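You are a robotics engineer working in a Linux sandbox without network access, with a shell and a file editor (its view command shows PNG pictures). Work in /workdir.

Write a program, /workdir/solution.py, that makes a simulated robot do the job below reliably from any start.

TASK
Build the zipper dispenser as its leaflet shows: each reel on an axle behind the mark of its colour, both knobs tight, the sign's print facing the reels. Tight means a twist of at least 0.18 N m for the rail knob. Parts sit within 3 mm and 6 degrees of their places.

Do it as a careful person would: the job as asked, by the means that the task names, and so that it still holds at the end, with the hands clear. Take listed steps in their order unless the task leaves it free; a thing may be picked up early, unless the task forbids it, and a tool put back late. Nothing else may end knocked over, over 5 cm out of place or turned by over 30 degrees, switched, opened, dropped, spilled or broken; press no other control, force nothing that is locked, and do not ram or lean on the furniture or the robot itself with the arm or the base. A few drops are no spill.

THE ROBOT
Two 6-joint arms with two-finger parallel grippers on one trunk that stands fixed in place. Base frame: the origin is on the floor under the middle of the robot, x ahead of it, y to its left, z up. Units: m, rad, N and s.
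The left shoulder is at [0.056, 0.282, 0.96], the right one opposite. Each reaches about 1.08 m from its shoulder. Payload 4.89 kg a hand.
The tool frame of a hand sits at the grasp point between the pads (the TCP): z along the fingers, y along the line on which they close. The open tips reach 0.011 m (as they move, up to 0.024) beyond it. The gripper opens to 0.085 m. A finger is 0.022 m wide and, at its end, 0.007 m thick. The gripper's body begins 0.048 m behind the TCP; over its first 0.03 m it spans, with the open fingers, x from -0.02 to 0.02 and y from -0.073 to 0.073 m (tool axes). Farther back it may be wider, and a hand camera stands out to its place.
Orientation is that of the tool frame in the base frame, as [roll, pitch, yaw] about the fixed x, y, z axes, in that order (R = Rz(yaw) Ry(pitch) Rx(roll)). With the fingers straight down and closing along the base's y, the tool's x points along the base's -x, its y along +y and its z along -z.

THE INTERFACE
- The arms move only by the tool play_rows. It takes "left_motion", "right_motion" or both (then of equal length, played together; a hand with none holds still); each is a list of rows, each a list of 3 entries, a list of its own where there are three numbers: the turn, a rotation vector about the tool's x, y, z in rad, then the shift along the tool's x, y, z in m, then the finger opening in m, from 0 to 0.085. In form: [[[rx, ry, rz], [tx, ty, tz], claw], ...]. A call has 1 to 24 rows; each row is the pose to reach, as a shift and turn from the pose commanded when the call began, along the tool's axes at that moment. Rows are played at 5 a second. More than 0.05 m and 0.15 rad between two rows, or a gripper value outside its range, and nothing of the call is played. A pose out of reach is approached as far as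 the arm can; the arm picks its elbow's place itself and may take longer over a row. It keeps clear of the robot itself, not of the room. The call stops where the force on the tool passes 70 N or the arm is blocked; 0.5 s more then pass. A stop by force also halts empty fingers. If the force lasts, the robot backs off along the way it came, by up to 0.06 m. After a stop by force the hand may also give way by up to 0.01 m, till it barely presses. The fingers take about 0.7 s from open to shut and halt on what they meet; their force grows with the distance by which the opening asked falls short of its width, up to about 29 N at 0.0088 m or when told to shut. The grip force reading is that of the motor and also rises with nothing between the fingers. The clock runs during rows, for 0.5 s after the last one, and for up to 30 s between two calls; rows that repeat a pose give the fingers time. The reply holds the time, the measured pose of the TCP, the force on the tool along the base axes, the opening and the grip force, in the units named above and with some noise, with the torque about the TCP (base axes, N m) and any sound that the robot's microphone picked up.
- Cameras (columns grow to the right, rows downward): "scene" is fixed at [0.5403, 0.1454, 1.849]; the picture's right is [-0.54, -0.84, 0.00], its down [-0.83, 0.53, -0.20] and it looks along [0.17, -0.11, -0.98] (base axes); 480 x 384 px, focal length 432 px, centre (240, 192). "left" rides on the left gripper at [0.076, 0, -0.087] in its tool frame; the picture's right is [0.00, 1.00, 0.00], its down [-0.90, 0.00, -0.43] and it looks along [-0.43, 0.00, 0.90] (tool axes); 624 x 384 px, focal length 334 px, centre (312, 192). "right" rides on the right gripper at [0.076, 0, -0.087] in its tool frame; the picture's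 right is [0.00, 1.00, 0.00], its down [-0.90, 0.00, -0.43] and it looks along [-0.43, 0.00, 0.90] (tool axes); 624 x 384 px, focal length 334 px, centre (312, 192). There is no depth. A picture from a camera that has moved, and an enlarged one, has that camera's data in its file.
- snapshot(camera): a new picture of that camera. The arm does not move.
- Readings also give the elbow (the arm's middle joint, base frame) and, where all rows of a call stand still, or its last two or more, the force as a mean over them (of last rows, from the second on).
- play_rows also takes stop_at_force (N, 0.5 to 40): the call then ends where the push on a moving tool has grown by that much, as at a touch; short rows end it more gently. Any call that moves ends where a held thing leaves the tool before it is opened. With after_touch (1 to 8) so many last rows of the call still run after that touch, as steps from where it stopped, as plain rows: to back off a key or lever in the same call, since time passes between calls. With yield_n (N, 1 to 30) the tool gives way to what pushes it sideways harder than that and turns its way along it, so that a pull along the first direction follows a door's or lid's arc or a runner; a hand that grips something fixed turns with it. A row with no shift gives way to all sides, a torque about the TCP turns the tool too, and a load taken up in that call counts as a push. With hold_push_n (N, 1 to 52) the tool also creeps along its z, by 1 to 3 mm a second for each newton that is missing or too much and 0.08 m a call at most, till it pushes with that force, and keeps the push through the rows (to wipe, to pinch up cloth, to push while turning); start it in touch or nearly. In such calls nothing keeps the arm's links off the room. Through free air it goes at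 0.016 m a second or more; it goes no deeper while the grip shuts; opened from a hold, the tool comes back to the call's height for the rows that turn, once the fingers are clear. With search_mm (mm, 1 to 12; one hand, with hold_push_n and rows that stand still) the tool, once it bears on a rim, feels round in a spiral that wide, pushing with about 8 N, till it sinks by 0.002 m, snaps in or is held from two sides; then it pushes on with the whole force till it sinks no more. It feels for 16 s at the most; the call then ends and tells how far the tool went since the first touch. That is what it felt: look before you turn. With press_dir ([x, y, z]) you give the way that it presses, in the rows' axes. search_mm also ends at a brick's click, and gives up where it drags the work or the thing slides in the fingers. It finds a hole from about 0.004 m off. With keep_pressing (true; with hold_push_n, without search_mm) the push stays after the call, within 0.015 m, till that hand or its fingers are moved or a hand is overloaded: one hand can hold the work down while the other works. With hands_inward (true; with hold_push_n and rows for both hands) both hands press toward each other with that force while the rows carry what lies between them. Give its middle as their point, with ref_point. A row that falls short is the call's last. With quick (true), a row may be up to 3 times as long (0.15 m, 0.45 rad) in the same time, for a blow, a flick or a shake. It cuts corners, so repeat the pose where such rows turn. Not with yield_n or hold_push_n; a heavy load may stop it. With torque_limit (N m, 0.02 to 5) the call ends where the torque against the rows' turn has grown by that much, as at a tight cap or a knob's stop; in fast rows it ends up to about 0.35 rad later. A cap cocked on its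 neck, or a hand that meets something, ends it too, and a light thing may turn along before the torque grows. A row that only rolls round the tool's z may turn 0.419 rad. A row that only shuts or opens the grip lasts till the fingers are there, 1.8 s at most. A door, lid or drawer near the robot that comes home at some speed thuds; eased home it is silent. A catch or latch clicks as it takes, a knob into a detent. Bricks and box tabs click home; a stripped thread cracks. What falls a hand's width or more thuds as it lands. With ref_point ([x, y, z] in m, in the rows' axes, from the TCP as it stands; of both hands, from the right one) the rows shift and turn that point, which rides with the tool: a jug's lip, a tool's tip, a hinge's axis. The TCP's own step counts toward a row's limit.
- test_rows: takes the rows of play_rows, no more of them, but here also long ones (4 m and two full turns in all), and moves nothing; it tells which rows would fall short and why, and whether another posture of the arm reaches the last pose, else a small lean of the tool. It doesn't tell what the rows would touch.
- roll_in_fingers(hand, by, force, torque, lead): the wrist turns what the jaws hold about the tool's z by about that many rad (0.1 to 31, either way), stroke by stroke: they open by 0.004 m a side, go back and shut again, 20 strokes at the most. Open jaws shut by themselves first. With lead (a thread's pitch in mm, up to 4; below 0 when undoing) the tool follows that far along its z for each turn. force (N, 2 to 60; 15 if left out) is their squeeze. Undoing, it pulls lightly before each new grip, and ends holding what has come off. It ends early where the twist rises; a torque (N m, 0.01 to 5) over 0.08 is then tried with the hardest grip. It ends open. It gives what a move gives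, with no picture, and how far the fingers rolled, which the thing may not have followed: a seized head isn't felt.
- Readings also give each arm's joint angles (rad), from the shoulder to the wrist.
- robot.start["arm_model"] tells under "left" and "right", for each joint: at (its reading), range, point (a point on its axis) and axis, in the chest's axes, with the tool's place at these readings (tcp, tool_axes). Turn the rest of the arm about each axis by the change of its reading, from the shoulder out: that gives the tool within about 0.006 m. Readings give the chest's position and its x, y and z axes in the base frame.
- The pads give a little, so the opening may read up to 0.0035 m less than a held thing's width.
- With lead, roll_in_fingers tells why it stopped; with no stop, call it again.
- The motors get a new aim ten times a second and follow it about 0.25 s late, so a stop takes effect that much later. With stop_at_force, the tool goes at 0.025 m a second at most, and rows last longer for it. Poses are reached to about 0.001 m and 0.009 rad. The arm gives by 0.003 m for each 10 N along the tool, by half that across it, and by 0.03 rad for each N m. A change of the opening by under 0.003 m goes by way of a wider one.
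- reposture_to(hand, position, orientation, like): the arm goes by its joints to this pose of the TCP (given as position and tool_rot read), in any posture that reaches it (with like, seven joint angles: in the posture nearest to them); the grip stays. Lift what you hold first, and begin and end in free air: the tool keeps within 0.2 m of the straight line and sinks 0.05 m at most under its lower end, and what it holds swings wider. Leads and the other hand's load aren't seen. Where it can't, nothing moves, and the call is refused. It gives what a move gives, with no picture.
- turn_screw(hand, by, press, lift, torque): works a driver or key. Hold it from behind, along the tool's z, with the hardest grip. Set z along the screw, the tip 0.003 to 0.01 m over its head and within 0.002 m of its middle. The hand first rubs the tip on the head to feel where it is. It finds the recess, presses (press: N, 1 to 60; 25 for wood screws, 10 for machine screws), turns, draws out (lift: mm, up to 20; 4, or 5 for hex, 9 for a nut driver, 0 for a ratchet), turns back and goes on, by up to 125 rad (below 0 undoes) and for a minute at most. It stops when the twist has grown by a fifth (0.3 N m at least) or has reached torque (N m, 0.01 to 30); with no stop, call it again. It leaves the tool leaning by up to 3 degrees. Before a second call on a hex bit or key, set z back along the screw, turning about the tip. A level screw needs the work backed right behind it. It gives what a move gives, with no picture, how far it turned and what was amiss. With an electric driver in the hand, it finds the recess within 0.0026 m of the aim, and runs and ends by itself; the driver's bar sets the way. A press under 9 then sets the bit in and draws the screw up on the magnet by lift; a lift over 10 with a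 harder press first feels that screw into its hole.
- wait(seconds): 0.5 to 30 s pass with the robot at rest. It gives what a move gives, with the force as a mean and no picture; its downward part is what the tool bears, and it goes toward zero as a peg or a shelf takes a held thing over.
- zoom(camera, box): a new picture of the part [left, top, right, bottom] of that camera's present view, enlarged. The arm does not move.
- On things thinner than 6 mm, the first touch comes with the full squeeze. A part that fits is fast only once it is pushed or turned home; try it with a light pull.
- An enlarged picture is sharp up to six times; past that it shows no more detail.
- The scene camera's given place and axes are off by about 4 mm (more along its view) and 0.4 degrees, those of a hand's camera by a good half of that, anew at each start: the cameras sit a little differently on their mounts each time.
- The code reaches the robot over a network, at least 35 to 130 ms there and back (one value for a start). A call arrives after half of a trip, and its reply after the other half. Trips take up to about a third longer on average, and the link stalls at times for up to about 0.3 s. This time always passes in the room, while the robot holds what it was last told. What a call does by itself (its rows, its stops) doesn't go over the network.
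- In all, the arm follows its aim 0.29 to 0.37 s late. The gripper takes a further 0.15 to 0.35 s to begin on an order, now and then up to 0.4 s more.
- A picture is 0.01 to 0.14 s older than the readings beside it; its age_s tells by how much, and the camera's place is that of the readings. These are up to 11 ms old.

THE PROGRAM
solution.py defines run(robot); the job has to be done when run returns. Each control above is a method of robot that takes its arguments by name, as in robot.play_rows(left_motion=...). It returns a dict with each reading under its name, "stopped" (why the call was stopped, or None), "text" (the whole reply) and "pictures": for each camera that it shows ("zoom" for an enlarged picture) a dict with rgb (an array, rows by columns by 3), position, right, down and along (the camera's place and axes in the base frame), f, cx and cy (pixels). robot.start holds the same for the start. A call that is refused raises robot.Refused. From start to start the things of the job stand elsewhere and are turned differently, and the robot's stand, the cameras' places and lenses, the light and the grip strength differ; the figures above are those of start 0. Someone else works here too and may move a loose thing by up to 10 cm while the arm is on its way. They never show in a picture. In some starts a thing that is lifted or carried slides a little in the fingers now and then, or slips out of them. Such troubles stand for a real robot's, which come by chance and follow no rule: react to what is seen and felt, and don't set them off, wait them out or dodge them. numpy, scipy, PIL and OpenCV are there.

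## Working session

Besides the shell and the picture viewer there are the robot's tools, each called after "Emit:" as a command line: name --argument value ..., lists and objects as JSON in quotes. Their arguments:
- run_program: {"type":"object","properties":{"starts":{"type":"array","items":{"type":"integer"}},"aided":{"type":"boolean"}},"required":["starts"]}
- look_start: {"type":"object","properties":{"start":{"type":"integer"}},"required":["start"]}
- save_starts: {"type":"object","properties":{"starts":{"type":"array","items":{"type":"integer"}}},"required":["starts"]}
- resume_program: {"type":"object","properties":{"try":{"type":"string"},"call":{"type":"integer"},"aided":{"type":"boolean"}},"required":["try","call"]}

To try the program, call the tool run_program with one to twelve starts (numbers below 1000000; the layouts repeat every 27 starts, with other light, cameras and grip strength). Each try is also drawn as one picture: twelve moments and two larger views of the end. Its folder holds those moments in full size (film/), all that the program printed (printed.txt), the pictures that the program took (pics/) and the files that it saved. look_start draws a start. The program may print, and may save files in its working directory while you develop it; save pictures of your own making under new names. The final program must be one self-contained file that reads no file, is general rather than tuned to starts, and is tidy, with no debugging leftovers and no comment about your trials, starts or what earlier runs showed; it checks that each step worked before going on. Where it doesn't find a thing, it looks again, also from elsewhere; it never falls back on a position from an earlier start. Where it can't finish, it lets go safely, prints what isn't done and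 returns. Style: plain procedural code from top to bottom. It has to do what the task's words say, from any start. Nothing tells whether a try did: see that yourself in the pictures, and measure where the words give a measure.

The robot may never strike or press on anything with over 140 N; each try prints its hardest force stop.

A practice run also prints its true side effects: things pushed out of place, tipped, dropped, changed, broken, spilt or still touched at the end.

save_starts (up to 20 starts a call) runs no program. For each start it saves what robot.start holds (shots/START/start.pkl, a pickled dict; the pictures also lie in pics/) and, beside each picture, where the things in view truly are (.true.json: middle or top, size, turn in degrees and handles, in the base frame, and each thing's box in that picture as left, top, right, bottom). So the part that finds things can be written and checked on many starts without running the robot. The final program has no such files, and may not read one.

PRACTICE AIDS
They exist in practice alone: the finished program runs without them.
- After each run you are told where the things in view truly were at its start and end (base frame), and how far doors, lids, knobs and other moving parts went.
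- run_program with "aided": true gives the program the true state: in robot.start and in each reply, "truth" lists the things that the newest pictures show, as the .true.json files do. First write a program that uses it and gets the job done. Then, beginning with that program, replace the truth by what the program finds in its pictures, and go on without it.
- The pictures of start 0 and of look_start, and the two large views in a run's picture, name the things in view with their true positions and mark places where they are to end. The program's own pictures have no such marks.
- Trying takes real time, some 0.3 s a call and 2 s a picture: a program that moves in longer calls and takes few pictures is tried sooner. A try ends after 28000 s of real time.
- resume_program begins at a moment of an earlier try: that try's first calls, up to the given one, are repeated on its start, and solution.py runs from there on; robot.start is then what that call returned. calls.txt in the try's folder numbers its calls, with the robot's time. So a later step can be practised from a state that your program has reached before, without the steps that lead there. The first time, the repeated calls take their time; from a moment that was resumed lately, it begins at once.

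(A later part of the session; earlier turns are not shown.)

```bash
cd /workdir; wc -l src/*.py dev/*.py; cat src/p1_shapes.py
```

```text
   367 src/p1_shapes.py
   577 src/p2_vision.py
   335 src/p3_motion.py
   240 src/p4_survey.py
   410 src/p5_grasp.py
   267 src/p6_task.py
    55 dev/cal0.py
    19 dev/cal1.py
    34 dev/cal2.py
    22 dev/e1.py
    18 dev/e2.py
    22 dev/e3.py
    10 dev/ed.py
    95 dev/lib0.py
   114 dev/lib1.py
    32 dev/off.py
    28 dev/prep.py
    40 dev/st1.py
     5 dev/t1.py
    22 dev/t2.py
     8 dev/t3.py
    22 dev/t4.py
    19 dev/t5.py
     6 dev/t6.py
    23 dev/tail_a.py
    61 dev/tail_common.py
    91 dev/tail_log.py
     6 dev/tail_probe.py
    10 dev/tail_r.py
    14 dev/tail_s.py
    37 dev/vt.py
  3009 total
"""Builds the zipper dispenser: uprights, rail, knobs, reels on axles, sign.

The hand cameras are calibrated on the dispenser's base and survey the bench
into a height map.  Parts are found in that map and located by fitting their
edges to close pictures.  Grasps and paths are planned against the map.
Poses are 4 x 4 matrices in the robot's base frame; units are m, rad and N.
"""
import collections
import functools
import itertools

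import cv2
import numpy as np
from scipy import ndimage
from scipy.spatial.transform import Rotation

MM = 0.001
HANDS = ("left", "right")
EX, EY, EZ = np.eye(3)
STATE = {}


# ---------------------------------------------------------------- geometry

def pose(rot=np.eye(3), at=(0, 0, 0)):
    out = np.eye(4)
    out[:3, :3], out[:3, 3] = rot, at
    return out


def shift(by):
    return pose(at=by)


def turn(vector):
    return pose(Rotation.from_rotvec(vector).as_matrix())


def turn_vector(T):
    return Rotation.from_matrix(T[..., :3, :3]).as_rotvec()


def inv(T):
    return np.linalg.inv(T)


def unit(v):
    v = np.asarray(v, float)
    return v / (np.linalg.norm(v, axis=-1, keepdims=True) + 1e-12)


def place(T, points):
    """Points (n x 3) as seen outside the frame or stack of frames T."""
    return np.asarray(points) @ np.swapaxes(T[..., :3, :3], -1, -2) + T[..., None, :3, 3]


def spot(T, point):
    return T[..., :3, :3] @ np.asarray(point, float) + T[..., :3, 3]


def frame(z, x, at=(0, 0, 0)):
    """The frame with this z axis whose x axis lies nearest to x."""
    z = unit(z)
    y = unit(np.cross(z, np.asarray(x, float) + [1e-6, 2e-6, 3e-6]))
    return pose(np.c_[np.cross(y, z), y, z], at)


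def nudged(T, step, about):
    """T shifted by step[:3] and turned by step[3:] about a point."""
    return shift(about + step[:3]) @ turn(step[3:]) @ shift(-about) @ T


def distance(A, B):
    return np.linalg.norm(A[..., :3, 3] - B[..., :3, 3], axis=-1)


def angle(A, B):
    trace = (A[..., :3, :3] * B[..., :3, :3]).sum((-1, -2))
    return np.arccos(np.clip((trace - 1) / 2, -1, 1))


# ------------------------------------------------------------------ solids
# A solid is (pose, half sizes, is it a cylinder round its z).

def box(x, y, z):
    """A box from three ranges in mm."""
    span = np.sort(np.array([x, y, z], float), axis=1) * MM
    return shift(span.mean(1)), (span[:, 1] - span[:, 0]) / 2, False


def cylinder(radius, z, x=0, y=0):
    middle = np.array([x, y, (z[0] + z[1]) / 2]) * MM
    return shift(middle), np.array([radius, radius, abs(z[1] - z[0]) / 2]) * MM, True


def link(a, b, half_width, radius):
    """A gripper link between two joints given as (y, z) in mm."""
    a, b = np.array([0, *a]) * MM, np.array([0, *b]) * MM
    half = [half_width * MM, radius * MM, np.linalg.norm(b - a) / 2 + 0.8 * radius * MM]
    return frame(b - a, EX, (a + b) / 2), np.array(half), False


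def moved(T, solids):
    return [(T @ at, half, is_round) for at, half, is_round in solids]


def first_hit(solids, starts, ends, grow=0.0):
    """How far along each line (0 to 1) it first meets a solid; inf if never."""
    if not len(solids) or not len(starts):
        return np.full(len(starts), np.inf)
    at, half, is_round = map(np.array, zip(*solids))
    ends = np.broadcast_to(ends, starts.shape)
    start, end = starts.mean(0), ends.mean(0)
    spread = np.sqrt(max(((starts - start) ** 2).sum(1).max(), ((ends - end) ** 2).sum(1).max()))
    aside = np.linalg.norm(np.cross(at[:, :3, 3] - start, unit(end - start)), axis=1)
    near = aside < np.linalg.norm(half + grow, axis=1) + spread
    axes, half = at[near, :3, :3].transpose(2, 0, 1), (half[near].T + grow)[..., None]
    p = axes @ starts.T - (axes * at[near, :3, 3]).sum(-1, keepdims=True)
    d = axes @ (ends - starts).T + 1e-12
    middle, span = -p / d, half / np.abs(d)
    a, b = d[0] ** 2 + d[1] ** 2, p[0] * d[0] + p[1] * d[1]
    root = b * b - a * (p[0] ** 2 + p[1] ** 2 - half[0] ** 2)
    wall = is_round[near]
    middle[:2, wall], span[:2, wall] = (-b / a)[wall], (np.sqrt(np.maximum(root, 0)) / a)[wall]
    enter, leave = np.maximum((middle - span).max(0), 0), np.minimum((middle + span).min(0), 1)
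    return np.where(enter < leave, enter, np.inf).min(0, initial=np.inf)


def gap_to(solids, points):
    """The distance of points from the nearest solid, below 0 inside."""
    gap = np.full(points.shape[:-1], np.inf)
    for at, half, is_round in solids:
        p = np.abs((points - at[:3, 3]) @ at[:3, :3])
        if is_round:
            p = np.stack([np.hypot(p[..., 0], p[..., 1]) - half[0], p[..., 2] - half[2]], -1)
        else:
            p = p - half
        gap = np.minimum(gap, np.linalg.norm(np.maximum(p, 0), axis=-1) + np.minimum(p.max(-1), 0))
    return gap


def skin(solids, spacing):
    """Points spread over the surfaces of solids."""
    found = []
    for at, half, is_round in solids:
        axes = [np.linspace(-1, 1, int(np.ceil(2 * h / spacing)) + 1) for h in half]
        p = np.stack(np.meshgrid(*axes), -1).reshape(-1, 3)
        p = p[np.abs(p).max(1) > 0.999]
        if is_round:
            p[:, :2] = unit(p[:, :2]) * np.abs(p[:, :2]).max(1, keepdims=True)
        found.append(place(at, p * half))
    return np.vstack(found)


# ------------------------------------------------------------------- parts
# An edge sample is a row: point, direction, the two face normals, rounding.

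def edge(a, b, normal1, normal2, rounding=0.0, spacing=3.0):
    """Samples along a straight edge (mm), mirrored in x and y."""
    a, b = np.array(a, float), np.array(b, float)
    count = max(1, round(np.linalg.norm(b - a) / spacing))
    rows = []
    for t in (np.arange(count) + 0.5) / count:
        point = a + t * (b - a) - rounding * (normal1 + normal2)
        for sx, sy in itertools.product((1, -1), repeat=2):
            flip = np.array([sx, sy, 1])
            rows.append(np.r_[point * flip * MM, unit(b - a) * flip,
                              normal1 * flip, normal2 * flip, rounding * MM])
    return np.array(rows)


def offset(edges, by):
    return edges + np.r_[np.array(by) * MM, np.zeros(10)]


def outline(half_x, half_y, spacing):
    """A rectangle drawn on a face that looks up."""
    return np.vstack([edge((half_x, 0, 0), (half_x, half_y - 1, 0), EZ, EZ, 0, spacing),
                      edge((0, half_y, 0), (half_x - 1, half_y, 0), EZ, EZ, 0, spacing)])


def circle(radius, z, facing, count, rounding=None):
    """A circle drawn on an end face or, with a rounding, that face's rim."""
    rows = []
    for a in np.arange(count) * 2 * np.pi / count:
        out, face = np.array([np.cos(a), np.sin(a), 0]), facing * EZ
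        side, r = (face, 0) if rounding is None else (out, rounding)
        point = radius * out + z * EZ - r * (side + face)
        rows.append(np.r_[point * MM, np.cross(EZ, out), side, face, r * MM])
    return np.array(rows)


def flanks(radius, z, count):
    """The two lines that bound a cylinder, wherever it is seen from."""
    return np.array([np.r_[0, 0, h * MM, side * EZ, np.zeros(6), radius * MM]
                     for h in np.linspace(*z, count) for side in (1, -1)])


def block(x, y, z, rounding, spacing):
    """The twelve edges of a box that is centred in x and y."""
    rows = [edge((x, y, z[0] + 1), (x, y, z[1] - 1), EX, EY, rounding, spacing)]
    for h, face in zip(z, (-EZ, EZ)):
        rows.append(edge((0, y, h), (x - 1, y, h), EY, face, rounding, spacing))
        rows.append(edge((x, 0, h), (x, y - 1, h), EX, face, rounding, spacing))
    return np.vstack(rows)


# Places on the base (mm): x toward the sign, y to the left, z = 0 on its top.
MORTISES = [(11, y, 0) for y in (112, 56, 0, -56, -112)]
MARKS = [(-42, y, 0) for y in (84, 28, -28, -84)]
STUDS = [(-65, 128, 0), (-65, -128, 0)]
RAIL_MIDDLE, SIGN_SLOT = (-65, 0, 0), (67, 0, 0)
BASE_HEIGHT, STUD_HEIGHT, RAIL_HEIGHT, AXLE_HEIGHT, SLOT_DEPTH = 22, 24, 14, 50, 14
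AXLE_LENGTH, KNOB_TORQUE = 49 * MM, 0.28

HALF_TURNS = [np.eye(4), turn(np.pi * EZ)]
END_FOR_END = [np.eye(4), turn(np.pi * EX)]
MODELS = {
    "base": {
        "solids": [box((-81, 81), (-145, 145), (-BASE_HEIGHT, 0))]
        + [cylinder(3, (0, STUD_HEIGHT), x, y) for x, y, _ in STUDS],
        "edges": np.vstack([outline(80.9, 144.9, 9), offset(outline(2.9, 80.5, 9), SIGN_SLOT)]
                           + [offset(outline(18.4, 7.4, 3.5), at) for at in MORTISES]
                           + [offset(outline(8.1, 15.1, 3.5), at) for at in MARKS]
                           + [offset(outline(5.65, 12.65, 5), at) for at in MARKS]),
        "same": [np.eye(4)], "round": False},
    "upright": {
        "solids": [box((-25, 25), (-12, 12), (0, 44)), box((-18, 18), (-7, 7), (-16, 2)),
                   box((6.5, 25), (-12, 12), (42, 66)), box((-25, -6.5), (-12, 12), (42, 66)),
                   box((-8, 8), (-1.5, 1.5), (42, 66))],
        "edges": np.vstack([edge(*line, 0.8) for line in (
            ((25, 12, 1), (25, 12, 65), EX, EY), ((7.5, 12, 66), (24, 12, 66), EY, EZ),
            ((25, 0, 66), (25, 11, 66), EX, EZ), ((0, 12, 0), (24, 12, 0), EY, -EZ),
            ((25, 0, 0), (25, 11, 0), EX, -EZ), ((6.5, 12, 45), (6.5, 12, 65), -EX, EY),
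            ((0, 12, 44), (5.5, 12, 44), EY, EZ), ((6.5, 2.5, 66), (6.5, 11, 66), -EX, EZ),
            ((0, 1.5, 66), (5.5, 1.5, 66), EY, EZ), ((18, 7, -15), (18, 7, -1), EX, EY),
            ((0, 7, -16), (17, 7, -16), EY, -EZ), ((18, 0, -16), (18, 6, -16), EX, -EZ))]),
        "same": HALF_TURNS, "round": False},
    "rail": {
        "solids": [box((-8, 8), (-118, 118), (6, 14)), box((-8, 8), (116, 140), (0, 14)),
                   box((-8, 8), (-140, -116), (0, 14))],
        "edges": np.vstack([edge((8, 0, 14), (8, 115, 14), EX, EZ, 0.5, 4),
                            edge((8, 0, 6), (8, 115, 6), EX, -EZ, 0.5, 6)]
                           + [offset(part, (0, y, 0)) for y in (128, -128) for part in (
                               block(8, 12, (0, 14), 0.5, 3.5),
                               circle(4, 14, 1, 16), circle(4, 0, -1, 16))]),
        "same": HALF_TURNS, "round": False},
    "knob": {
        "solids": [cylinder(9.5, (0, 20)), cylinder(12.2, (0, 17))],
        "edges": np.vstack([circle(12.7, 20, 1, 48, 3.5), circle(12, 0, -1, 48, 0.1),
                            circle(3.3, 0, -1, 24), flanks(12.7, (4, 16), 8)]),
        "same": [np.eye(4)], "round": True},
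    "axle": {
        "solids": [cylinder(5.6, (-24, 24))],
        "edges": np.vstack([circle(6, 24.5, 1, 20, 2), circle(6, -24.5, -1, 20, 2),
                            flanks(6, (-21, 21), 20)]),
        "same": END_FOR_END, "round": True},
    "reel": {
        "solids": [cylinder(42, (-13, 13))],
        "edges": np.vstack([ring for side in (1, -1) for ring in (
            circle(42, 13 * side, side, 72, 0.3), circle(24, 13 * side, side, 48),
            circle(12, 13 * side, side, 24))]),
        "same": END_FOR_END, "round": True},
    "sign": {
        "solids": [box((-2.5, 2.5), (-80, 80), (0, 150))],
        "edges": np.array([row for row in block(2.5, 80, (0, 150), 0.2, 4)
                           if row[2] > 1 * MM or abs(row[1]) > 62 * MM]),
        "same": [np.eye(4)], "round": False},
}


def model_of(part):
    return part.get("model", MODELS[part["kind"]])


def solids_of(part):
    return moved(part["pose"], model_of(part)["solids"])


def middle_of(part):
    return spot(part["pose"], MODELS[part["kind"]]["solids"][0][0][:3, 3])


def on_base(at, up=0):
    """The pose of a place on the base that is given in mm."""
    return STATE["base"]["pose"] @ shift((np.array(at) + up * EZ) * MM)


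# ------------------------------------------------------------ hand and arm

CAMERA = pose(np.c_[EY, [-0.9033, 0, -0.4291], [-0.4291, 0, 0.9033]], (0.076, 0, -0.087))
UPPER_ARM, FOREARM, SIDE_STEP, WRIST, HAND = 0.425, 0.392, 0.134, 0.1, 0.242
SHOULDER = np.array([0.06, -0.42, 0.96])
JOINT_RANGE = np.array([[-1.5, 1.5], [-1.5, 1.8], [0.2, 2.7],
                        [-1.0, 4.6], [0.35, 2.8], [-2.97, 2.97]])
MIRROR = {"right": np.eye(4), "left": np.diag([1.0, -1, 1, 1])}
WIDEST = 0.085


def tip_reach(opening):
    """How far the finger tips reach beyond the TCP."""
    return np.sqrt(0.0571 ** 2 - (0.0376 - (WIDEST - opening) / 2) ** 2) - 0.032


def finger_solids(opening):
    w, t = opening / 2 / MM, tip_reach(opening) / MM
    corner = [np.interp(w, (0, 13, 25, 43), v) for v in ((55, 59, 63, 63), (-62, -68, -74, -85))]
    solids = []
    for s in (1, -1):
        inner, outer = (s * (w + 7.5), t - 44), (s * (w + 26), t - 50)
        middle = (s * (0.6 * (w + 7.5) + 5.2), 0.6 * (t - 44) - 31)
        solids += [box((-11, 11), (s * w, s * (w + 7)), (t - 38, t)),
                   box((-8, 8), (s * (w + 6), s * (w + 13)), (t - 40, t - 6)),
                   link(inner, outer, 14, 6.5), link(outer, (s * corner[0], corner[1]), 14, 6.5),
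                   link(inner, middle, 14, 6), link(middle, (s * 13, -77), 19.5, 6)]
    return solids


def hand_solids(opening):
    housing = (CAMERA @ shift((0, 0, -0.013)), np.full(3, 0.014), False)
    return finger_solids(opening) + [
        box((-15, 15), (-26, 26), (-70, -47)), box((-15, 15), (-43, 43), (-102, -64)),
        cylinder(39, (-200, -99)), box((-56, -30), (-17, 17), (-120, -80)),
        box((36, 72), (-8, 8), (-126, -100)), housing]


def arm_joints(hand, T):
    """Joint angles (elbow up) for tool poses, and whether the arm has them."""
    T = MIRROR[hand] @ T @ MIRROR[hand]
    x, z = T[..., :3, 0], T[..., :3, 2]
    p = T[..., :3, 3] - HAND * z - SHOULDER
    swing = np.arctan2(p[..., 1], p[..., 0]) - np.arcsin(
        np.clip(SIDE_STEP / np.hypot(p[..., 0], p[..., 1]), -1, 1))
    out = np.stack([np.cos(swing), np.sin(swing), 0 * swing], -1)
    across = np.cross(EZ, out)
    axis = unit(np.cross(z, across))
    wrist = p - WRIST * axis
    r, h = (wrist * out).sum(-1), wrist[..., 2]
    elbow = np.arccos(np.clip(
        (r * r + h * h - UPPER_ARM ** 2 - FOREARM ** 2) / (2 * UPPER_ARM * FOREARM), -1, 1))
    lean = np.arctan2(r, h) - np.arctan2(FOREARM * np.sin(elbow), UPPER_ARM + FOREARM * np.cos(elbow))
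    q = np.stack([swing, lean, elbow,
                  lean + elbow + np.arctan2(axis[..., 2], (axis * out).sum(-1)),
                  np.arccos(np.clip((z * across).sum(-1), -1, 1)),
                  np.arctan2((np.cross(x, axis) * z).sum(-1), -(axis * x).sum(-1))], -1)
    return q, np.all((q > JOINT_RANGE[:, 0]) & (q < JOINT_RANGE[:, 1]), -1)


def arm_shape(hand, q):
    """Tool poses for joint angles, and points along the arm's middle line."""
    swing, lean, elbow, bend, tilt, roll = (q[..., i, None] for i in range(6))
    out = np.cos(swing) * EX + np.sin(swing) * EY
    across = np.cross(EZ, out)
    at_elbow = SHOULDER + UPPER_ARM * (np.sin(lean) * out + np.cos(lean) * EZ)
    at_wrist = at_elbow + FOREARM * (np.sin(lean + elbow) * out + np.cos(lean + elbow) * EZ)
    axis = np.cos(bend - lean - elbow) * out + np.sin(bend - lean - elbow) * EZ
    z = np.sin(tilt) * np.cross(across, axis) + np.cos(tilt) * across
    x = -np.cos(roll) * axis - np.sin(roll) * np.cross(z, axis)
    knee = at_wrist + SIDE_STEP * across
    root = knee + WRIST * axis
    T = np.zeros(q.shape[:-1] + (4, 4))
    T[..., :3, :], T[..., 3, 3] = np.stack([x, np.cross(z, x), z, root + HAND * z], -1), 1
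    points = [at_elbow + t * (at_wrist - at_elbow) for t in (0, 0.25, 0.5, 0.75, 1)]
    points += [at_elbow + SIDE_STEP * across, (at_wrist + knee) / 2, knee - 0.02 * axis,
               (knee + root) / 2, root - 0.02 * z, root + 0.04 * z]
    return MIRROR[hand] @ T @ MIRROR[hand], np.stack(points, -2) @ MIRROR[hand][:3, :3]
```

```bash
cd /workdir; cat src/p2_vision.py
```

```text
# ---------------------------------------------------------------- pictures

TONE_STEP = 1 / 104


def tones_of(rgb):
    """A smoothed picture on a logarithmic scale."""
    tones = cv2.GaussianBlur(np.log(rgb / np.float32(25) + 1), (0, 0), 0.7)
    return np.round(tones / TONE_STEP).astype(np.uint8)


def make_view(picture, camera, blockers=(), opening=None):
    """A picture with its camera's pose and the solids that block its sight."""
    axes = np.c_[picture["right"], picture["down"], picture["along"]]
    given = pose(Rotation.from_matrix(axes).as_matrix(), picture["position"])
    f, rgb = picture["f"], np.asarray(picture["rgb"])
    return {"camera": camera, "given": given, "pose": given @ STATE["mount"][camera], "rgb": rgb,
            "K": np.array([[f, 0, picture["cx"] - 0.5], [0, f, picture["cy"] - 0.5], [0, 0, 1]]),
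            "tones": tones_of(rgb), "blockers": list(blockers), "opening": opening, "slack": 0.6 * MM}


def project(view, points):
    p = (points - view["pose"][:3, 3]) @ view["pose"][:3, :3] @ view["K"].T
    return p[..., :2] / np.maximum(p[..., 2:], 1e-3)


def in_picture(view, pixels, border=3):
    size = np.array(view["rgb"].shape[1::-1])
    return np.all((pixels > border) & (pixels < size - 1 - border), -1)


def sample(image, pixels):
    flat = np.clip(pixels, -9, 9999).astype(np.float32).reshape(-1, pixels.shape[-2], 2)
    values = cv2.remap(image, flat, None, cv2.INTER_LINEAR, borderMode=cv2.BORDER_REPLICATE)
    return values.reshape(pixels.shape[:-1] + image.shape[2:])


def colour_at(views, points, others=()):
    """The median colour of points over the views that show them, white being 1."""
    found = [np.zeros((0, 3))]
    for view in views:
        pixels = project(view, points)
        free = np.isinf(first_hit(view["blockers"] + list(others), points, view["pose"][:3, 3]))
        colours = sample(view["rgb"], pixels) / STATE["white"][view["camera"]]
        found.append(colours[free & in_picture(view, pixels)])
    found = np.vstack(found)
    return np.median(found, 0) if len(found) else np.full(3, np.nan)


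def hue(colour):
    return np.nan_to_num((colour + 0.03) / (colour + 0.03).sum(), nan=1 / 3)


# ------------------------------------------------------------ edge fitting

def visible_edges(part, view, others):
    """The points and directions of a part's edges that a view should show."""
    T, edges, eye = part["pose"], model_of(part)["edges"], view["pose"][:3, 3]
    points, rounding = place(T, edges[:, :3]), edges[:, 12:]
    along, normal1, normal2 = (edges[:, i:i + 3] @ T[:3, :3].T for i in (3, 6, 9))
    sight, outward = unit(eye - points), normal1 + normal2
    front1, front2 = (normal1 * sight).sum(1) > 0.05, (normal2 * sight).sum(1) > 0.05
    grazing = unit(np.cross(along, sight))
    grazing[(grazing * outward).sum(1) < 0] *= -1
    points = points + rounding * np.where((front1 & front2)[:, None], unit(outward), grazing)
    seen = (front1 | front2 | ~outward.any(1)) & (np.abs((along * sight).sum(1)) < 0.97)
    seen &= in_picture(view, project(view, points), 5) & ~(front1 & front2 & (rounding[:, 0] > 1.2 * MM))
    points, along = points[seen], along[seen]
    seen = np.isinf(first_hit(solids_of(part), points, eye, -0.45 * MM))
    seen &= np.isinf(first_hit(view["blockers"] + list(others), points, eye, 1.5 * MM))
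    return points[seen], along[seen]


def match_edges(part, view, reach, others=()):
    """Looks across each edge for a step in tone, up to reach (m) from it.

    Gives the points, each one's miss (m), how the miss changes as the point
    moves, the size of a pixel there, and how clear a step was found (0 to 1).
    """
    points, along = visible_edges(part, view, others)
    if not len(points):
        return points, np.zeros(0), points, np.zeros(0), np.zeros(0)
    pixels = project(view, points)
    tangent = unit(project(view, points + along * MM) - pixels)
    normal = tangent[:, ::-1] * (1, -1)
    pixel = (points - view["pose"][:3, 3]) @ view["pose"][:3, 2] / view["K"][0, 0]
    span = max(2.0, reach / np.median(pixel))
    steps = np.arange(-np.ceil(span) - 1.5, np.ceil(span) + 1.6, 0.5)
    line = pixels[:, None] + normal[:, None] * steps[:, None]
    strips = sample(view["tones"], line + np.arange(-2, 3)[:, None, None, None] * tangent[:, None])
    strips = strips * np.float32(TONE_STEP)
    profile = strips.mean(0)
    slope = np.linalg.norm(profile[:, 2:] - profile[:, :-2], axis=-1)
    sideways = np.linalg.norm(strips[4] - strips[0], axis=-1)[:, 2:-2] / 4
    before, here, after, steps = slope[:, :-2], slope[:, 1:-1], slope[:, 2:], steps[2:-2]
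    peaks = (here >= before) & (here > after) & (here > 0.018) & (sideways < 0.6 * here)
    worth = peaks * np.sqrt(np.minimum(here, 0.3)) * np.exp(-(steps / span) ** 2)
    at = np.arange(len(points)), worth.argmax(1)
    bend = np.minimum(before[at] - 2 * here[at] + after[at], -1e-6)
    miss = (steps[at[1]] + np.clip(0.25 * (before[at] - after[at]) / bend, -0.5, 0.5)) * pixel
    rate = np.stack([((project(view, points + 1e-5 * e) - pixels) * normal).sum(1)
                     for e in np.eye(3)], 1) / 1e-5 * pixel[:, None]
    return points, miss, rate, pixel, (worth[at] > 0) * np.clip(20 * here[at] - 0.1, 0, 1)


def edge_equations(part, view, reach, others, about):
    """Weighted rows that tie a small motion of the part to its edges' misses."""
    points, miss, rate, pixel, clear = match_edges(part, view, reach, others)
    rows, found = np.c_[rate, np.cross(points - about, rate)], clear > 0
    noise = np.hypot(0.5 * pixel, 0.2 * MM)
    return rows[found], miss[found], noise[found], np.maximum(reach / 2.5, noise[found] * 0.7)


def solve_edges(rows, miss, noise, tolerance, stiffness, pull):
    """The robust least-squares step, with a spring toward the first guess."""
    step = np.zeros(rows.shape[1])
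    for _ in range(4):
        weight = 0.3 / noise ** 2 / (1 + ((miss - rows @ step) / tolerance) ** 2) ** 2
        weighted = rows.T * weight
        step = np.linalg.solve(weighted @ rows + stiffness, weighted @ miss + stiffness @ pull)
    return step


def fit(part, views, reach=3 * MM, others=(), slack=(0.01,) * 3 + (0.2,) * 3, axes=np.eye(4), guess=None):
    """The part moved so that its edges lie on those in the views, beginning at a guessed pose.

    slack tells how far it may shift along and turn about the given axes.
    Each view's camera may shift too, by a slack of its own.  The result's
    support is the share of the shown edge samples that the views bear out.
    """
    first, slid = part, np.zeros((len(views), 3))
    part = dict(part, pose=part["pose"] if guess is None else guess)
    spin = np.kron(np.eye(2), axes[:3, :3])
    stiffness = np.diag(np.repeat([1, 1] + [view["slack"] for view in views], 3) ** -2.0)
    stiffness[:6, :6] = spin @ np.diag(1 / np.square(slack)) @ spin.T
    shifted = views
    for r in np.maximum(reach * np.array([1, 1, 0.7, 0.5, 0.35, 0.25, 0.1]), 0.6 * MM):
        about, equations = middle_of(part), []
        for own, view in zip(np.eye(len(views)), shifted):
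            rows, *rest = edge_equations(part, view, r, others, about)
            equations.append([np.c_[rows, np.kron(-own, rows[:, :3])]] + rest)
        pull = np.r_[middle_of(first) - about, turn_vector(first["pose"] @ inv(part["pose"])), -slid.ravel()]
        step = solve_edges(*map(np.concatenate, zip(*equations)), stiffness, pull)
        part["pose"], slid = nudged(part["pose"], step[:6], about), slid + step[6:].reshape(-1, 3)
        shifted = [dict(view, pose=shift(by) @ view["pose"]) for view, by in zip(views, slid)]
    matching = np.concatenate([matching_edges(part, view, others) for view in shifted])
    strain = np.mean([(by @ by) / view["slack"] ** 2 for view, by in zip(views, slid)])
    return dict(part, shown=len(matching), support=matching.sum() / (len(matching) + 10) - 0.02 * strain)


def matching_edges(part, view, others):
    """How well a view bears out each of a part's visible edge samples."""
    _, miss, _, pixel, clear = match_edges(part, view, 1.2 * MM, others)
    return clear * (np.abs(miss) < np.hypot(0.7 * pixel, 0.35 * MM))


def improve(part, views, others, good, tries):
    """Betters a poor fit by swinging it about edges that match and sliding it along them."""
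    chance, corners = np.random.default_rng(0), skin(MODELS[part["kind"]]["solids"], 1.0)
    for count in range(tries):
        view = views[count % len(views)]
        lines = np.hstack(visible_edges(part, view, others))[matching_edges(part, view, others) > 0.5]
        if part["support"] < good and len(lines):
            point, along = chance.choice(lines).reshape(2, 3)
            radius = np.linalg.norm(np.cross(place(part["pose"], corners) - point, along), axis=1).max()
            step = np.outer(chance.normal(size=2) * (0.005, 0.015 / radius), along).ravel()
            tried = fit(dict(part, pose=nudged(part["pose"], step, point)), views, 4 * MM, others)
            part = max(part, tried, key=lambda p: p["support"])
    return part


def refit(part, views, others, slack, axes=None, good=0.6):
    """The best fit near a part's pose, with wider guesses where the first is poor."""
    axes = shift(middle_of(part)) if axes is None else axes
    if part["kind"] == "knob":
        slack = np.minimum(slack, (1, 1, 1, 0.004, 0.004, 0.004))
    best = fit(part, views, 2.5 * MM, others, slack, axes)
    for step in np.random.default_rng(0).normal(size=(30, 2, 3)) * np.reshape(slack, (2, 3)):
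        if best["support"] < good:
            guess = nudged(part["pose"], (step @ axes[:3, :3].T).ravel(), axes[:3, 3])
            tried = fit(part, views, 2.5 * MM, others, slack, axes, guess)
            best = tried if tried["support"] > best["support"] + 0.03 else best
    return best


def edge_nearness(view, reach):
    """For twelve directions, how near each pixel lies to an edge that runs that way."""
    gx, gy = (cv2.Sobel(view["tones"], cv2.CV_32F, *order) for order in ((1, 0), (0, 1)))
    across = np.arctan2(2 * (gx * gy).sum(-1), (gx * gx - gy * gy).sum(-1)) / 2
    edges = cv2.Canny(view["tones"], 12, 24, L2gradient=True) > 0
    away = [ndimage.distance_transform_edt(~edges | (np.abs(np.cos(across - way)) > 0.25))
            for way in np.arange(12) * np.pi / 12]
    return np.exp(-(np.array(away, np.float32) / reach) ** 2)


def scan(part, views, others, poses, shifts):
    """For each of these poses of a part, the shift at which its edges best meet those in the views.

    Gives the shifted poses, the likeliest first.
    """
    total, count = np.zeros((len(poses), len(shifts))), np.full((len(poses), 1), 30)
    for view in views:
        nearness = edge_nearness(view, 1.5 * MM * view["K"][0, 0] / distance(view["pose"], part["pose"]))
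        for n, T in enumerate(poses):
            points, along = visible_edges(dict(part, pose=T), view, others)
            du, dv = (project(view, points + along * MM) - project(view, points)).T
            ways = np.round(np.arctan2(dv, du) * 12 / np.pi).astype(int) % 12
            pixels = project(view, points + shifts[:, None])
            inside = in_picture(view, pixels)
            u, v = np.moveaxis(np.round(pixels * inside[..., None]).astype(int), -1, 0)
            total[n] += (nearness[ways, v, u] * inside).sum(1)
            count[n] += len(points)
    return [shift(shifts[total[n].argmax()]) @ poses[n] for n in np.argsort(-(total / count).max(1))]


def on_anchor(view, anchor, others):
    """A view with its camera's pose set by what it shows of a part that stands still."""
    seen = fit(anchor, [dict(view, slack=0.1 * MM)], 2.5 * MM, others, (0.001,) * 3 + (0.003,) * 3)
    if seen["support"] < 0.45:
        return dict(view, correction=np.eye(4), support=seen["support"], slack=1 * MM)
    correction = anchor["pose"] @ inv(seen["pose"])
    return dict(view, pose=correction @ view["pose"], correction=correction, support=seen["support"],
                slack=0.2 * MM if seen["support"] > 0.6 else 0.6 * MM)


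def calibrate(views, reaches):
    """Fits the base's pose and both hand cameras' mounts to views of the base."""
    base = STATE["base"]
    stiffness = np.diag(1 / np.square([0.05] * 3 + [0.002, 0.002, 0.2] + ([0.002] * 3 + [0.003] * 3) * 2))
    for reach in reaches:
        about, equations = base["pose"][:3, 3], []
        for view in views:
            rows, *rest = edge_equations(base, view, reach, (), about)
            wide, R = np.c_[rows, np.zeros((len(rows), 12))], view["pose"][:3, :3]
            moment = rows[:, 3:] + np.cross(about - view["pose"][:3, 3], rows[:, :3])
            column = 6 + 6 * HANDS.index(view["camera"])
            wide[:, column:column + 6] = -np.c_[rows[:, :3] @ R, moment @ R]
            equations.append([wide] + rest)
        pull = np.r_[np.zeros(3), np.cross(base["pose"][:3, 2], EZ), np.concatenate(
            [-np.r_[STATE["mount"][h][:3, 3], turn_vector(STATE["mount"][h])] for h in HANDS])]
        rows, miss, noise, tolerance = map(np.concatenate, zip(*equations))
        step = solve_edges(rows, miss, 6 * noise, 1.5 * tolerance, stiffness, pull)
        base["pose"] = nudged(base["pose"], step[:6], about)
        for hand, own in zip(HANDS, step[6:].reshape(2, 6)):
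            STATE["mount"][hand] = STATE["mount"][hand] @ shift(own[:3]) @ turn(own[3:])
        for view in views:
            view["pose"] = view["given"] @ STATE["mount"][view["camera"]]
    border = np.array([np.add(m, (sx * 7, y, 0)) for m in MARKS for sx in (1, -1) for y in (-8, 0, 8)])
    for hand in HANDS:
        own = [view for view in views if view["camera"] == hand and view["K"][0, 0] > 400]
        STATE["white"][hand] = STATE["white"][hand] * colour_at(own, place(base["pose"], border * MM))
    return np.concatenate([matching_edges(base, view, ()) for view in views]).mean()


def search_base(views):
    """A rough pose of the base: where the views look most like a drawing of it."""
    cell, size, origin = 0.004, 85, np.array([0.3, -0.8])
    x, y = (np.indices((size * 4, size * 4)) - size * 2 + 0.5) * cell / 4 / MM
    drawing = np.where((np.abs(x) < 81) & (np.abs(y) < 145), 0.3, 0.4)
    for places, half_x, half_y, tone in ((MORTISES, 18, 7, 0.0), ([SIGN_SLOT], 3, 80, 0.0),
                                         (MARKS, 8, 15, 0.9), (MARKS, 5.5, 12.5, 0.5)):
        for px, py, _ in places:
            drawing[(np.abs(x - px) < half_x) & (np.abs(y - py) < half_y)] = tone
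    drawing = cv2.resize(drawing.astype(np.float32), (size, size), interpolation=cv2.INTER_AREA)
    drawing -= cv2.GaussianBlur(drawing, (0, 0), 4)
    grid = np.moveaxis(np.indices((250, 400)), 0, -1) * cell + origin
    best = (-1, None)
    for z in np.arange(0.70, 0.86, 0.01):
        points = np.dstack([grid, np.full(grid.shape[:2], z)])
        total, count = 0, 0
        for view in views:
            pixels = project(view, points)
            tones = sample(cv2.GaussianBlur(view["tones"].mean(2) * TONE_STEP, (0, 0), 0.8), pixels)
< truncated lines 275-278 >
......, 0] * 700) * np.sin(grid[..., 1] * 700))
        for yaw in np.arange(-45, 46, 3):
            turned = ndimage.rotate(drawing, yaw, reshape=False, order=1)
            _, score, _, at = cv2.minMaxLoc(cv2.matchTemplate(plan, turned, cv2.TM_CCOEFF_NORMED))
            if score > best[0]:
                middle = origin + (np.array(at[::-1]) + (size - 1) / 2) * cell
                best = score, shift([*middle, z]) @ turn(np.radians(yaw) * EZ)
    return best


# -------------------------------------------------------------- height map

CELL = 0.002
MAP_CORNER = np.array([-0.34, -0.72, -0.06])
MAP_CELLS = (350, 720, 130)


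def clear_mask(view):
    """The pixels that the camera's own fingers leave free."""
    mask = np.ones(view["rgb"].shape[:2], np.uint8)
    if view["opening"] is not None:
        tool = view["pose"] @ inv(CAMERA)
        for solid in moved(tool, finger_solids(view["opening"])):
            corners = project(view, skin([solid], 1.0)).astype(np.int32)
            cv2.fillConvexPoly(mask, cv2.convexHull(corners), 0)
    return cv2.erode(mask, np.ones((21, 21), np.uint8))


def stereo_depths(a, b):
    """A view straight down from a with the depths that it shares with b (0: none)."""
    eye, f, size = a["pose"][:3, 3], 334.0, (960, 700)
    baseline = distance(a["pose"], b["pose"])
    x = (b["pose"][:3, 3] - eye) / baseline
    y = unit(np.cross(-EZ, x))
    down = {"pose": pose(np.c_[x, y, np.cross(x, y)], eye),
            "K": np.array([[f, 0, size[0] / 2 + 70], [0, f, size[1] / 2], [0, 0, 1]])}
    least = f * baseline / (eye[2] + 0.1)
    images, masks = [], []
    for view, slide in ((a, 0), (b, least)):
        K = down["K"] + slide * np.outer(EX, EZ)
        warp = K @ down["pose"][:3, :3].T @ view["pose"][:3, :3] @ inv(view["K"])
        images.append(cv2.warpPerspective(view["rgb"], warp, size, flags=cv2.INTER_CUBIC,
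                                          borderMode=cv2.BORDER_REPLICATE))
        masks.append(cv2.warpPerspective(clear_mask(view), warp, size, flags=cv2.INTER_NEAREST))
    matcher = cv2.StereoSGBM_create(0, 176, 5, P1=300, P2=2000, disp12MaxDiff=1, preFilterCap=15,
                                    uniquenessRatio=10, speckleWindowSize=60, speckleRange=1,
                                    mode=cv2.STEREO_SGBM_MODE_SGBM_3WAY)
    disparity = matcher.compute(*images) / np.float32(16)
    row, column = np.indices(disparity.shape)
    shared = masks[0] & masks[1][row, np.clip(column - disparity, 0, size[0] - 1).astype(int)]
    depths = f * baseline / (disparity + least)
    valid = (disparity > 0) & (shared > 0)
    left, top, width, height = cv2.boundingRect(valid.astype(np.uint8))
    depths = np.where(valid, depths, 0)[top:top + height, left:left + width]
    down["depths"] = np.pad(depths, 1).astype(np.float16)
    down["K"][:2, 2] -= left - 1, top - 1
    return down


def cell_points(heights):
    """The middles of the map's cells, at these heights."""
    xy = (np.moveaxis(np.indices(heights.shape), 0, -1) + 0.5) * CELL + STATE["corner"][:2]
    return np.dstack([xy, heights])


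def cells_of(points):
    index = np.floor((points[..., :2] - STATE["corner"][:2]) / CELL).astype(int)
    return np.clip(index[..., 0], 0, MAP_CELLS[0] - 1), np.clip(index[..., 1], 0, MAP_CELLS[1] - 1)


def surface_points(pairs):
    """The places where the pairs' depths gather."""
    votes = np.zeros(MAP_CELLS, np.uint8)
    for pair in pairs:
        row, column = np.nonzero(pair["depths"])
        rays = np.c_[column, row, np.ones(len(row))] @ inv(pair["K"]).T
        points = place(pair["pose"], rays * pair["depths"][row, column, None])
        index = np.floor((points - STATE["corner"]) / CELL).astype(int)
        votes[tuple(index[np.all((index >= 0) & (index < MAP_CELLS), 1)].T)] += 1
    found = []
    for i in range(1, MAP_CELLS[0] - 1):
        sheet = ndimage.correlate(votes[i - 1:i + 2].sum(0, np.float32), [[1, 2, 1]] * 3)
        j, k = np.nonzero(((sheet >= 10) & (sheet >= ndimage.maximum_filter1d(sheet, 5, 1)))[:, 1:-1])
        below, at, above = (sheet[j, k + n] for n in range(3))
        level = k + 1 + 0.5 * (below - above) / np.minimum(below - 2 * at + above, -1)
        found.append(np.c_[np.full(len(j), i), j, level])
    return STATE["corner"] + (np.vstack(found) + 0.5) * CELL


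def stereo_heights(views):
    """The height of the top surface in each cell; NaN where none was seen."""
    pairs = [stereo_depths(a, b) for a, b in itertools.combinations(views, 2)
             if a["camera"] == b["camera"] and 0.06 < distance(a["pose"], b["pose"]) < 0.13]
    points = surface_points(pairs)
    # A surface counts where more pairs see it than see through it.
    seen, through = np.zeros((2, len(points)))
    for pair in pairs:
        last = np.array(pair["depths"].shape[::-1]) - 1
        column, row = np.clip(project(pair, points) + 0.5, 0, last).astype(int).T
        beyond = pair["depths"][row, column] - (points - pair["pose"][:3, 3]) @ pair["pose"][:3, 2]
        seen += np.abs(beyond) < 4 * MM
        through += beyond > 8 * MM
    points = points[(seen >= 2) & (seen > 0.7 * through)]
    heights = np.zeros(MAP_CELLS[:2], np.float32)
    np.maximum.at(heights, cells_of(points), points[:, 2])
    return np.where(ndimage.binary_opening(heights > 0, np.ones((2, 2))), heights, np.nan)


def map_colours(views, heights):
    """The colour of each cell, from the three views that stand most nearly over it."""
    points = cell_points(heights)
    away, colours = np.full((3,) + heights.shape, 9.0), np.zeros((3,) + points.shape, np.float32)
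    for view in views:
        pixels = project(view, points)
        aside = np.linalg.norm(points[..., :2] - view["pose"][:2, 3], axis=-1)
        better = in_picture(view, pixels) & (sample(clear_mask(view), pixels) > 0) & (aside < away.max(0))
        slot = (away[:, better].argmax(0), *np.nonzero(better))
        away[slot] = aside[better]
        colours[slot] = sample(view["rgb"], pixels)[better] / STATE["white"][view["camera"]]
    return np.median(colours, 0)


def disc(radius):
    cells = int(round(radius / CELL))
    return cv2.getStructuringElement(cv2.MORPH_ELLIPSE, (2 * cells + 1, 2 * cells + 1))


def filled(heights):
    """Heights with each gap taken from the nearest seen cell, and how far that is."""
    away, nearest = ndimage.distance_transform_edt(np.isnan(heights), return_indices=True)
    return heights[tuple(nearest)], away * CELL


def is_green(colours):
    r, g, b = np.moveaxis(colours, -1, 0)
    return (g > 1.1 * r) & (g > 1.08 * b) & (g > 0.18)


def hull_of(mask):
    hull = np.zeros(mask.shape, np.uint8)
    cv2.fillConvexPoly(hull, cv2.convexHull(cv2.findNonZero(mask.astype(np.uint8))), 1)
    return hull > 0


def make_map(views):
    """Heights and colours of the bench, with the tray and bench made flat."""
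    seen = stereo_heights(views)
    base = STATE["base"]["pose"][:3, 3]
    tray = base[2] - BASE_HEIGHT * MM
    bench = np.median(seen[seen < tray - 3 * MM])
    heights, away = filled(seen)
    heights = cv2.medianBlur(heights, 3)
    x, y, _ = np.moveaxis(cell_points(heights), -1, 0)
    top = ndimage.binary_opening(np.abs(seen - bench) < 4 * MM, disc(0.012))
    behind = x > base[0] + 0.1
    past_edge = ~hull_of(top) & ~behind & (away > 0)
    felt = is_green(map_colours(views, np.full_like(heights, tray)))
    heights = np.where(felt & (heights < tray + 0.03), np.minimum(heights, tray), heights)
    heights = np.where(past_edge, bench, np.maximum(heights, bench)).astype(np.float32)
    # What stands unseen at the back may be tall, and a wall may rise where the bench ends.
    unseen = np.where(behind, np.minimum(2.2 * np.maximum(away - 5 * MM, 0), bench + 0.3 - heights), 0)
    unseen[y > y[top].max() - 8 * MM] = 2.0
    return {"heights": heights, "unseen": unseen.astype(np.float32), "known": away < 3 * MM,
            "clutter": np.where((away == 0) | past_edge, heights, np.nan), "fringe": np.zeros_like(felt),
            "colours": map_colours(views, heights), "bench": bench, "tray": tray, "views": views}


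# ----------------------------------------------------------- finding parts

def top_of(solids, xy):
    """The height of solids over points of the plane; -inf beside them."""
    high = np.c_[xy, np.full(len(xy), 2.0)]
    return 2.0 - 4.0 * first_hit(solids, high, high - 4.0 * EZ)


def resting_turns(kind, odd):
    """The usual or the odd ways a part may lie, before it is turned about the vertical."""
    tilts, rolls = {
        "upright": (range(0, 181, 12), (0, 90)), "reel": ((0, 90), (0,)), "axle": ((90,), (0,)),
        "knob": ((0, 90), (0,)), "rail": ((0,), (0,)), "sign": ((0,), (0,))}[kind]
    if odd:
        tilts, rolls = {
            "upright": (range(15, 166, 15), (18, 36, 54, 72, 108, 126, 144, 162)),
            "rail": ((90, 180), (90,)), "sign": ((-90, -70, -30, 30, 70, 90), (90,))}.get(kind, (range(15, 166, 15), (0,)))
    return [turn(np.radians(tilt) * EX) @ turn(np.radians(roll) * EZ)
            for tilt, roll in itertools.product(tilts, rolls) if tilt or not roll]


def could_be(kind, colours):
    """The cells whose colour suits this kind of part."""
    r, g, b = np.moveaxis(colours, -1, 0)
    most, least = colours.max(-1), colours.min(-1)
    if kind == "upright":
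        return (r > 1.04 * g) & (r > 1.25 * b)
    if kind == "knob":
        return (most < 0.42) & (most - least < 0.07)
    if kind in ("axle", "rail"):
        return (most > 0.38) & (most - least < 0.2 * most) & ~is_green(colours)
    return ~is_green(colours) | (kind == "sign")


def stencil(kind, T):
    """Cell offsets under a turned part with its heights there, and the same round it."""
    solids = moved(T, MODELS[kind]["solids"])
    corners = skin(solids, 1.0)
    size = (np.abs(corners[:, :2]).max(0) / CELL).astype(int) + 7
    offsets = np.moveaxis(np.indices(2 * size + 1), 0, -1) - size
    top = top_of(solids, offsets.reshape(-1, 2) * CELL).reshape(offsets.shape[:2])
    away, nearest = ndimage.distance_transform_edt(np.isinf(top), return_indices=True)
    top = top[tuple(nearest)]
    under = (away == 0) & (top > cv2.dilate(top, np.ones((3, 3))) - 6 * MM)
    picks = []
    for mask, heights in ((under, top), ((away > 2.4) & (away < 3.6), top)):
        keep = np.random.default_rng(0).permutation(mask.sum())[:90]
        picks += [offsets[mask][keep], heights[mask][keep]]
    return picks + [corners[:, 2].min()]


def stencil_scores(kind, T, seeds, suits):
    """How well the turned part explains the map at each seed cell, and its height there."""
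    heights, known = STATE["map"]["heights"], STATE["map"]["known"]
    under, top, around, rim, lowest = stencil(kind, T)
    row = (MAP_CELLS[1], 1)
    under, around = (((seeds @ row)[:, None] + cells @ row) % heights.size for cells in (under, around))
    heights, known, suits = heights.ravel(), known.ravel(), suits.ravel()
    rest = heights[under] - top.astype(np.float32)
    z = np.sort(rest, 1)[:, len(top) // 2]
    tolerance = 4 * MM if kind == "upright" else 6 * MM
    fits = np.where(known[under], np.exp(-((rest - z[:, None]) / tolerance) ** 2), 0.5) * suits[under]
    apart = np.maximum((heights[around] < z[:, None] + rim - 7 * MM) | ~suits[around], 0.8 * ~known[around])
    return fits.mean(1) * apart.mean(1) * (z + lowest > STATE["map"]["bench"] - 7 * MM), z


def nearest_views(views, point, count):
    views = sorted(views, key=lambda view: np.linalg.norm(view["pose"][:2, 3] - point[:2]))[:3 * count]
    return [view for view in views if in_picture(view, project(view, point), 25)
            and np.isinf(first_hit(view["blockers"], point[None], view["pose"][:3, 3], 3 * MM)[0])][:count]


def guesses_for(kind, count, taken, odd):
    """The poses of a part that best explain the map, several for each likely place."""
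    heights, suits = STATE["map"]["heights"], could_be(kind, STATE["map"]["colours"])
    points = cell_points(heights)
    suits &= gap_to(taken, points) > 3 * MM
    least = {"reel": 0.018, "sign": 0.06}.get(kind, 0.007)
    raised = suits & (heights > STATE["map"]["bench"] + least) & STATE["map"]["known"]
    raised = ndimage.binary_opening(raised, np.ones((2, 2)))
    raised &= np.indices(raised.shape).sum(0) % 2 == 0
    seeds = np.argwhere(raised)
    seeds = seeds[seeds[:, 0] % 2 == 0] if kind in ("upright", "reel") else seeds
    centre = shift(-MODELS[kind]["solids"][0][0][:3, 3])
    step = {"rail": 2, "sign": 3}.get(kind, 10)
    best = []
    for rest in resting_turns(kind, odd):
        symmetric = MODELS[kind]["round"] and abs(rest[2, 2]) > 0.99
        for yaw in np.radians(np.arange(0, 1 if symmetric else 360 if kind == "upright" else 180, step)):
            T = turn(yaw * EZ) @ rest @ centre
            score, z = stencil_scores(kind, T, seeds, suits)
            for n in np.argsort(-score)[:40]:
                if score[n] > 0.25:
                    best.append((score[n], shift([*points[tuple(seeds[n])][:2], z[n]]) @ T))
    guesses, middles = [], np.zeros((0, 3))
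    for score, T in sorted(best, key=lambda found: -found[0]):
        part = {"kind": kind, "pose": T, "likeness": score}
        near = [guesses[n] for n in np.nonzero(np.linalg.norm(middles - middle_of(part), axis=1) < 0.03)[0]]
        if len(near) < 8 and (not near or score > 0.6 * near[0]["likeness"]) and not any(
                np.all(np.less(offness(part, g["pose"]), (6 * MM, 0.3))) for g in near):
            guesses.append(part)
            middles = np.vstack([middles, middle_of(part)])
        if len(guesses) >= 12 * count:
            break
    return guesses


def offness(part, target):
    """By how far and by what angle a part is off a pose, its symmetry aside."""
    model = MODELS[part["kind"]]
    same = target @ np.array(model["same"])
    if model["round"]:
        angles = np.arccos(np.clip(same[:, :3, 2] @ part["pose"][:3, 2], -1, 1))
    else:
        angles = angle(same, part["pose"])
    return distance(target, part["pose"]), angles.min()


def search_parts(kind, count, others, odd):
    """Up to count parts of a kind in the map, apart from the known others."""
    taken = [solid for part in others for solid in solids_of(part)]
    fitted = []
    for guess in guesses_for(kind, count, taken, odd):
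        guess["views"] = nearest_views(STATE["map"]["views"], middle_of(guess), 8)
        if guess["views"]:
            fitted.append(fit(guess, guess["views"], 4 * MM, taken, (0.004,) * 3 + (0.1,) * 3))
    found = []
    for part in sorted(fitted, key=lambda p: -p["support"] - 0.3 * p["likeness"]):
        inside = place(part["pose"], 0.8 * skin(MODELS[kind]["solids"], 0.01))
        if len(found) < count and all((gap_to(solids_of(rival), inside) < 2 * MM).mean() < 0.08
                                      for rival in found + list(others)):
            found.append(improve(part, part["views"], taken, 0.6, 30) if part["likeness"] > 0.6 else part)
    return found
```

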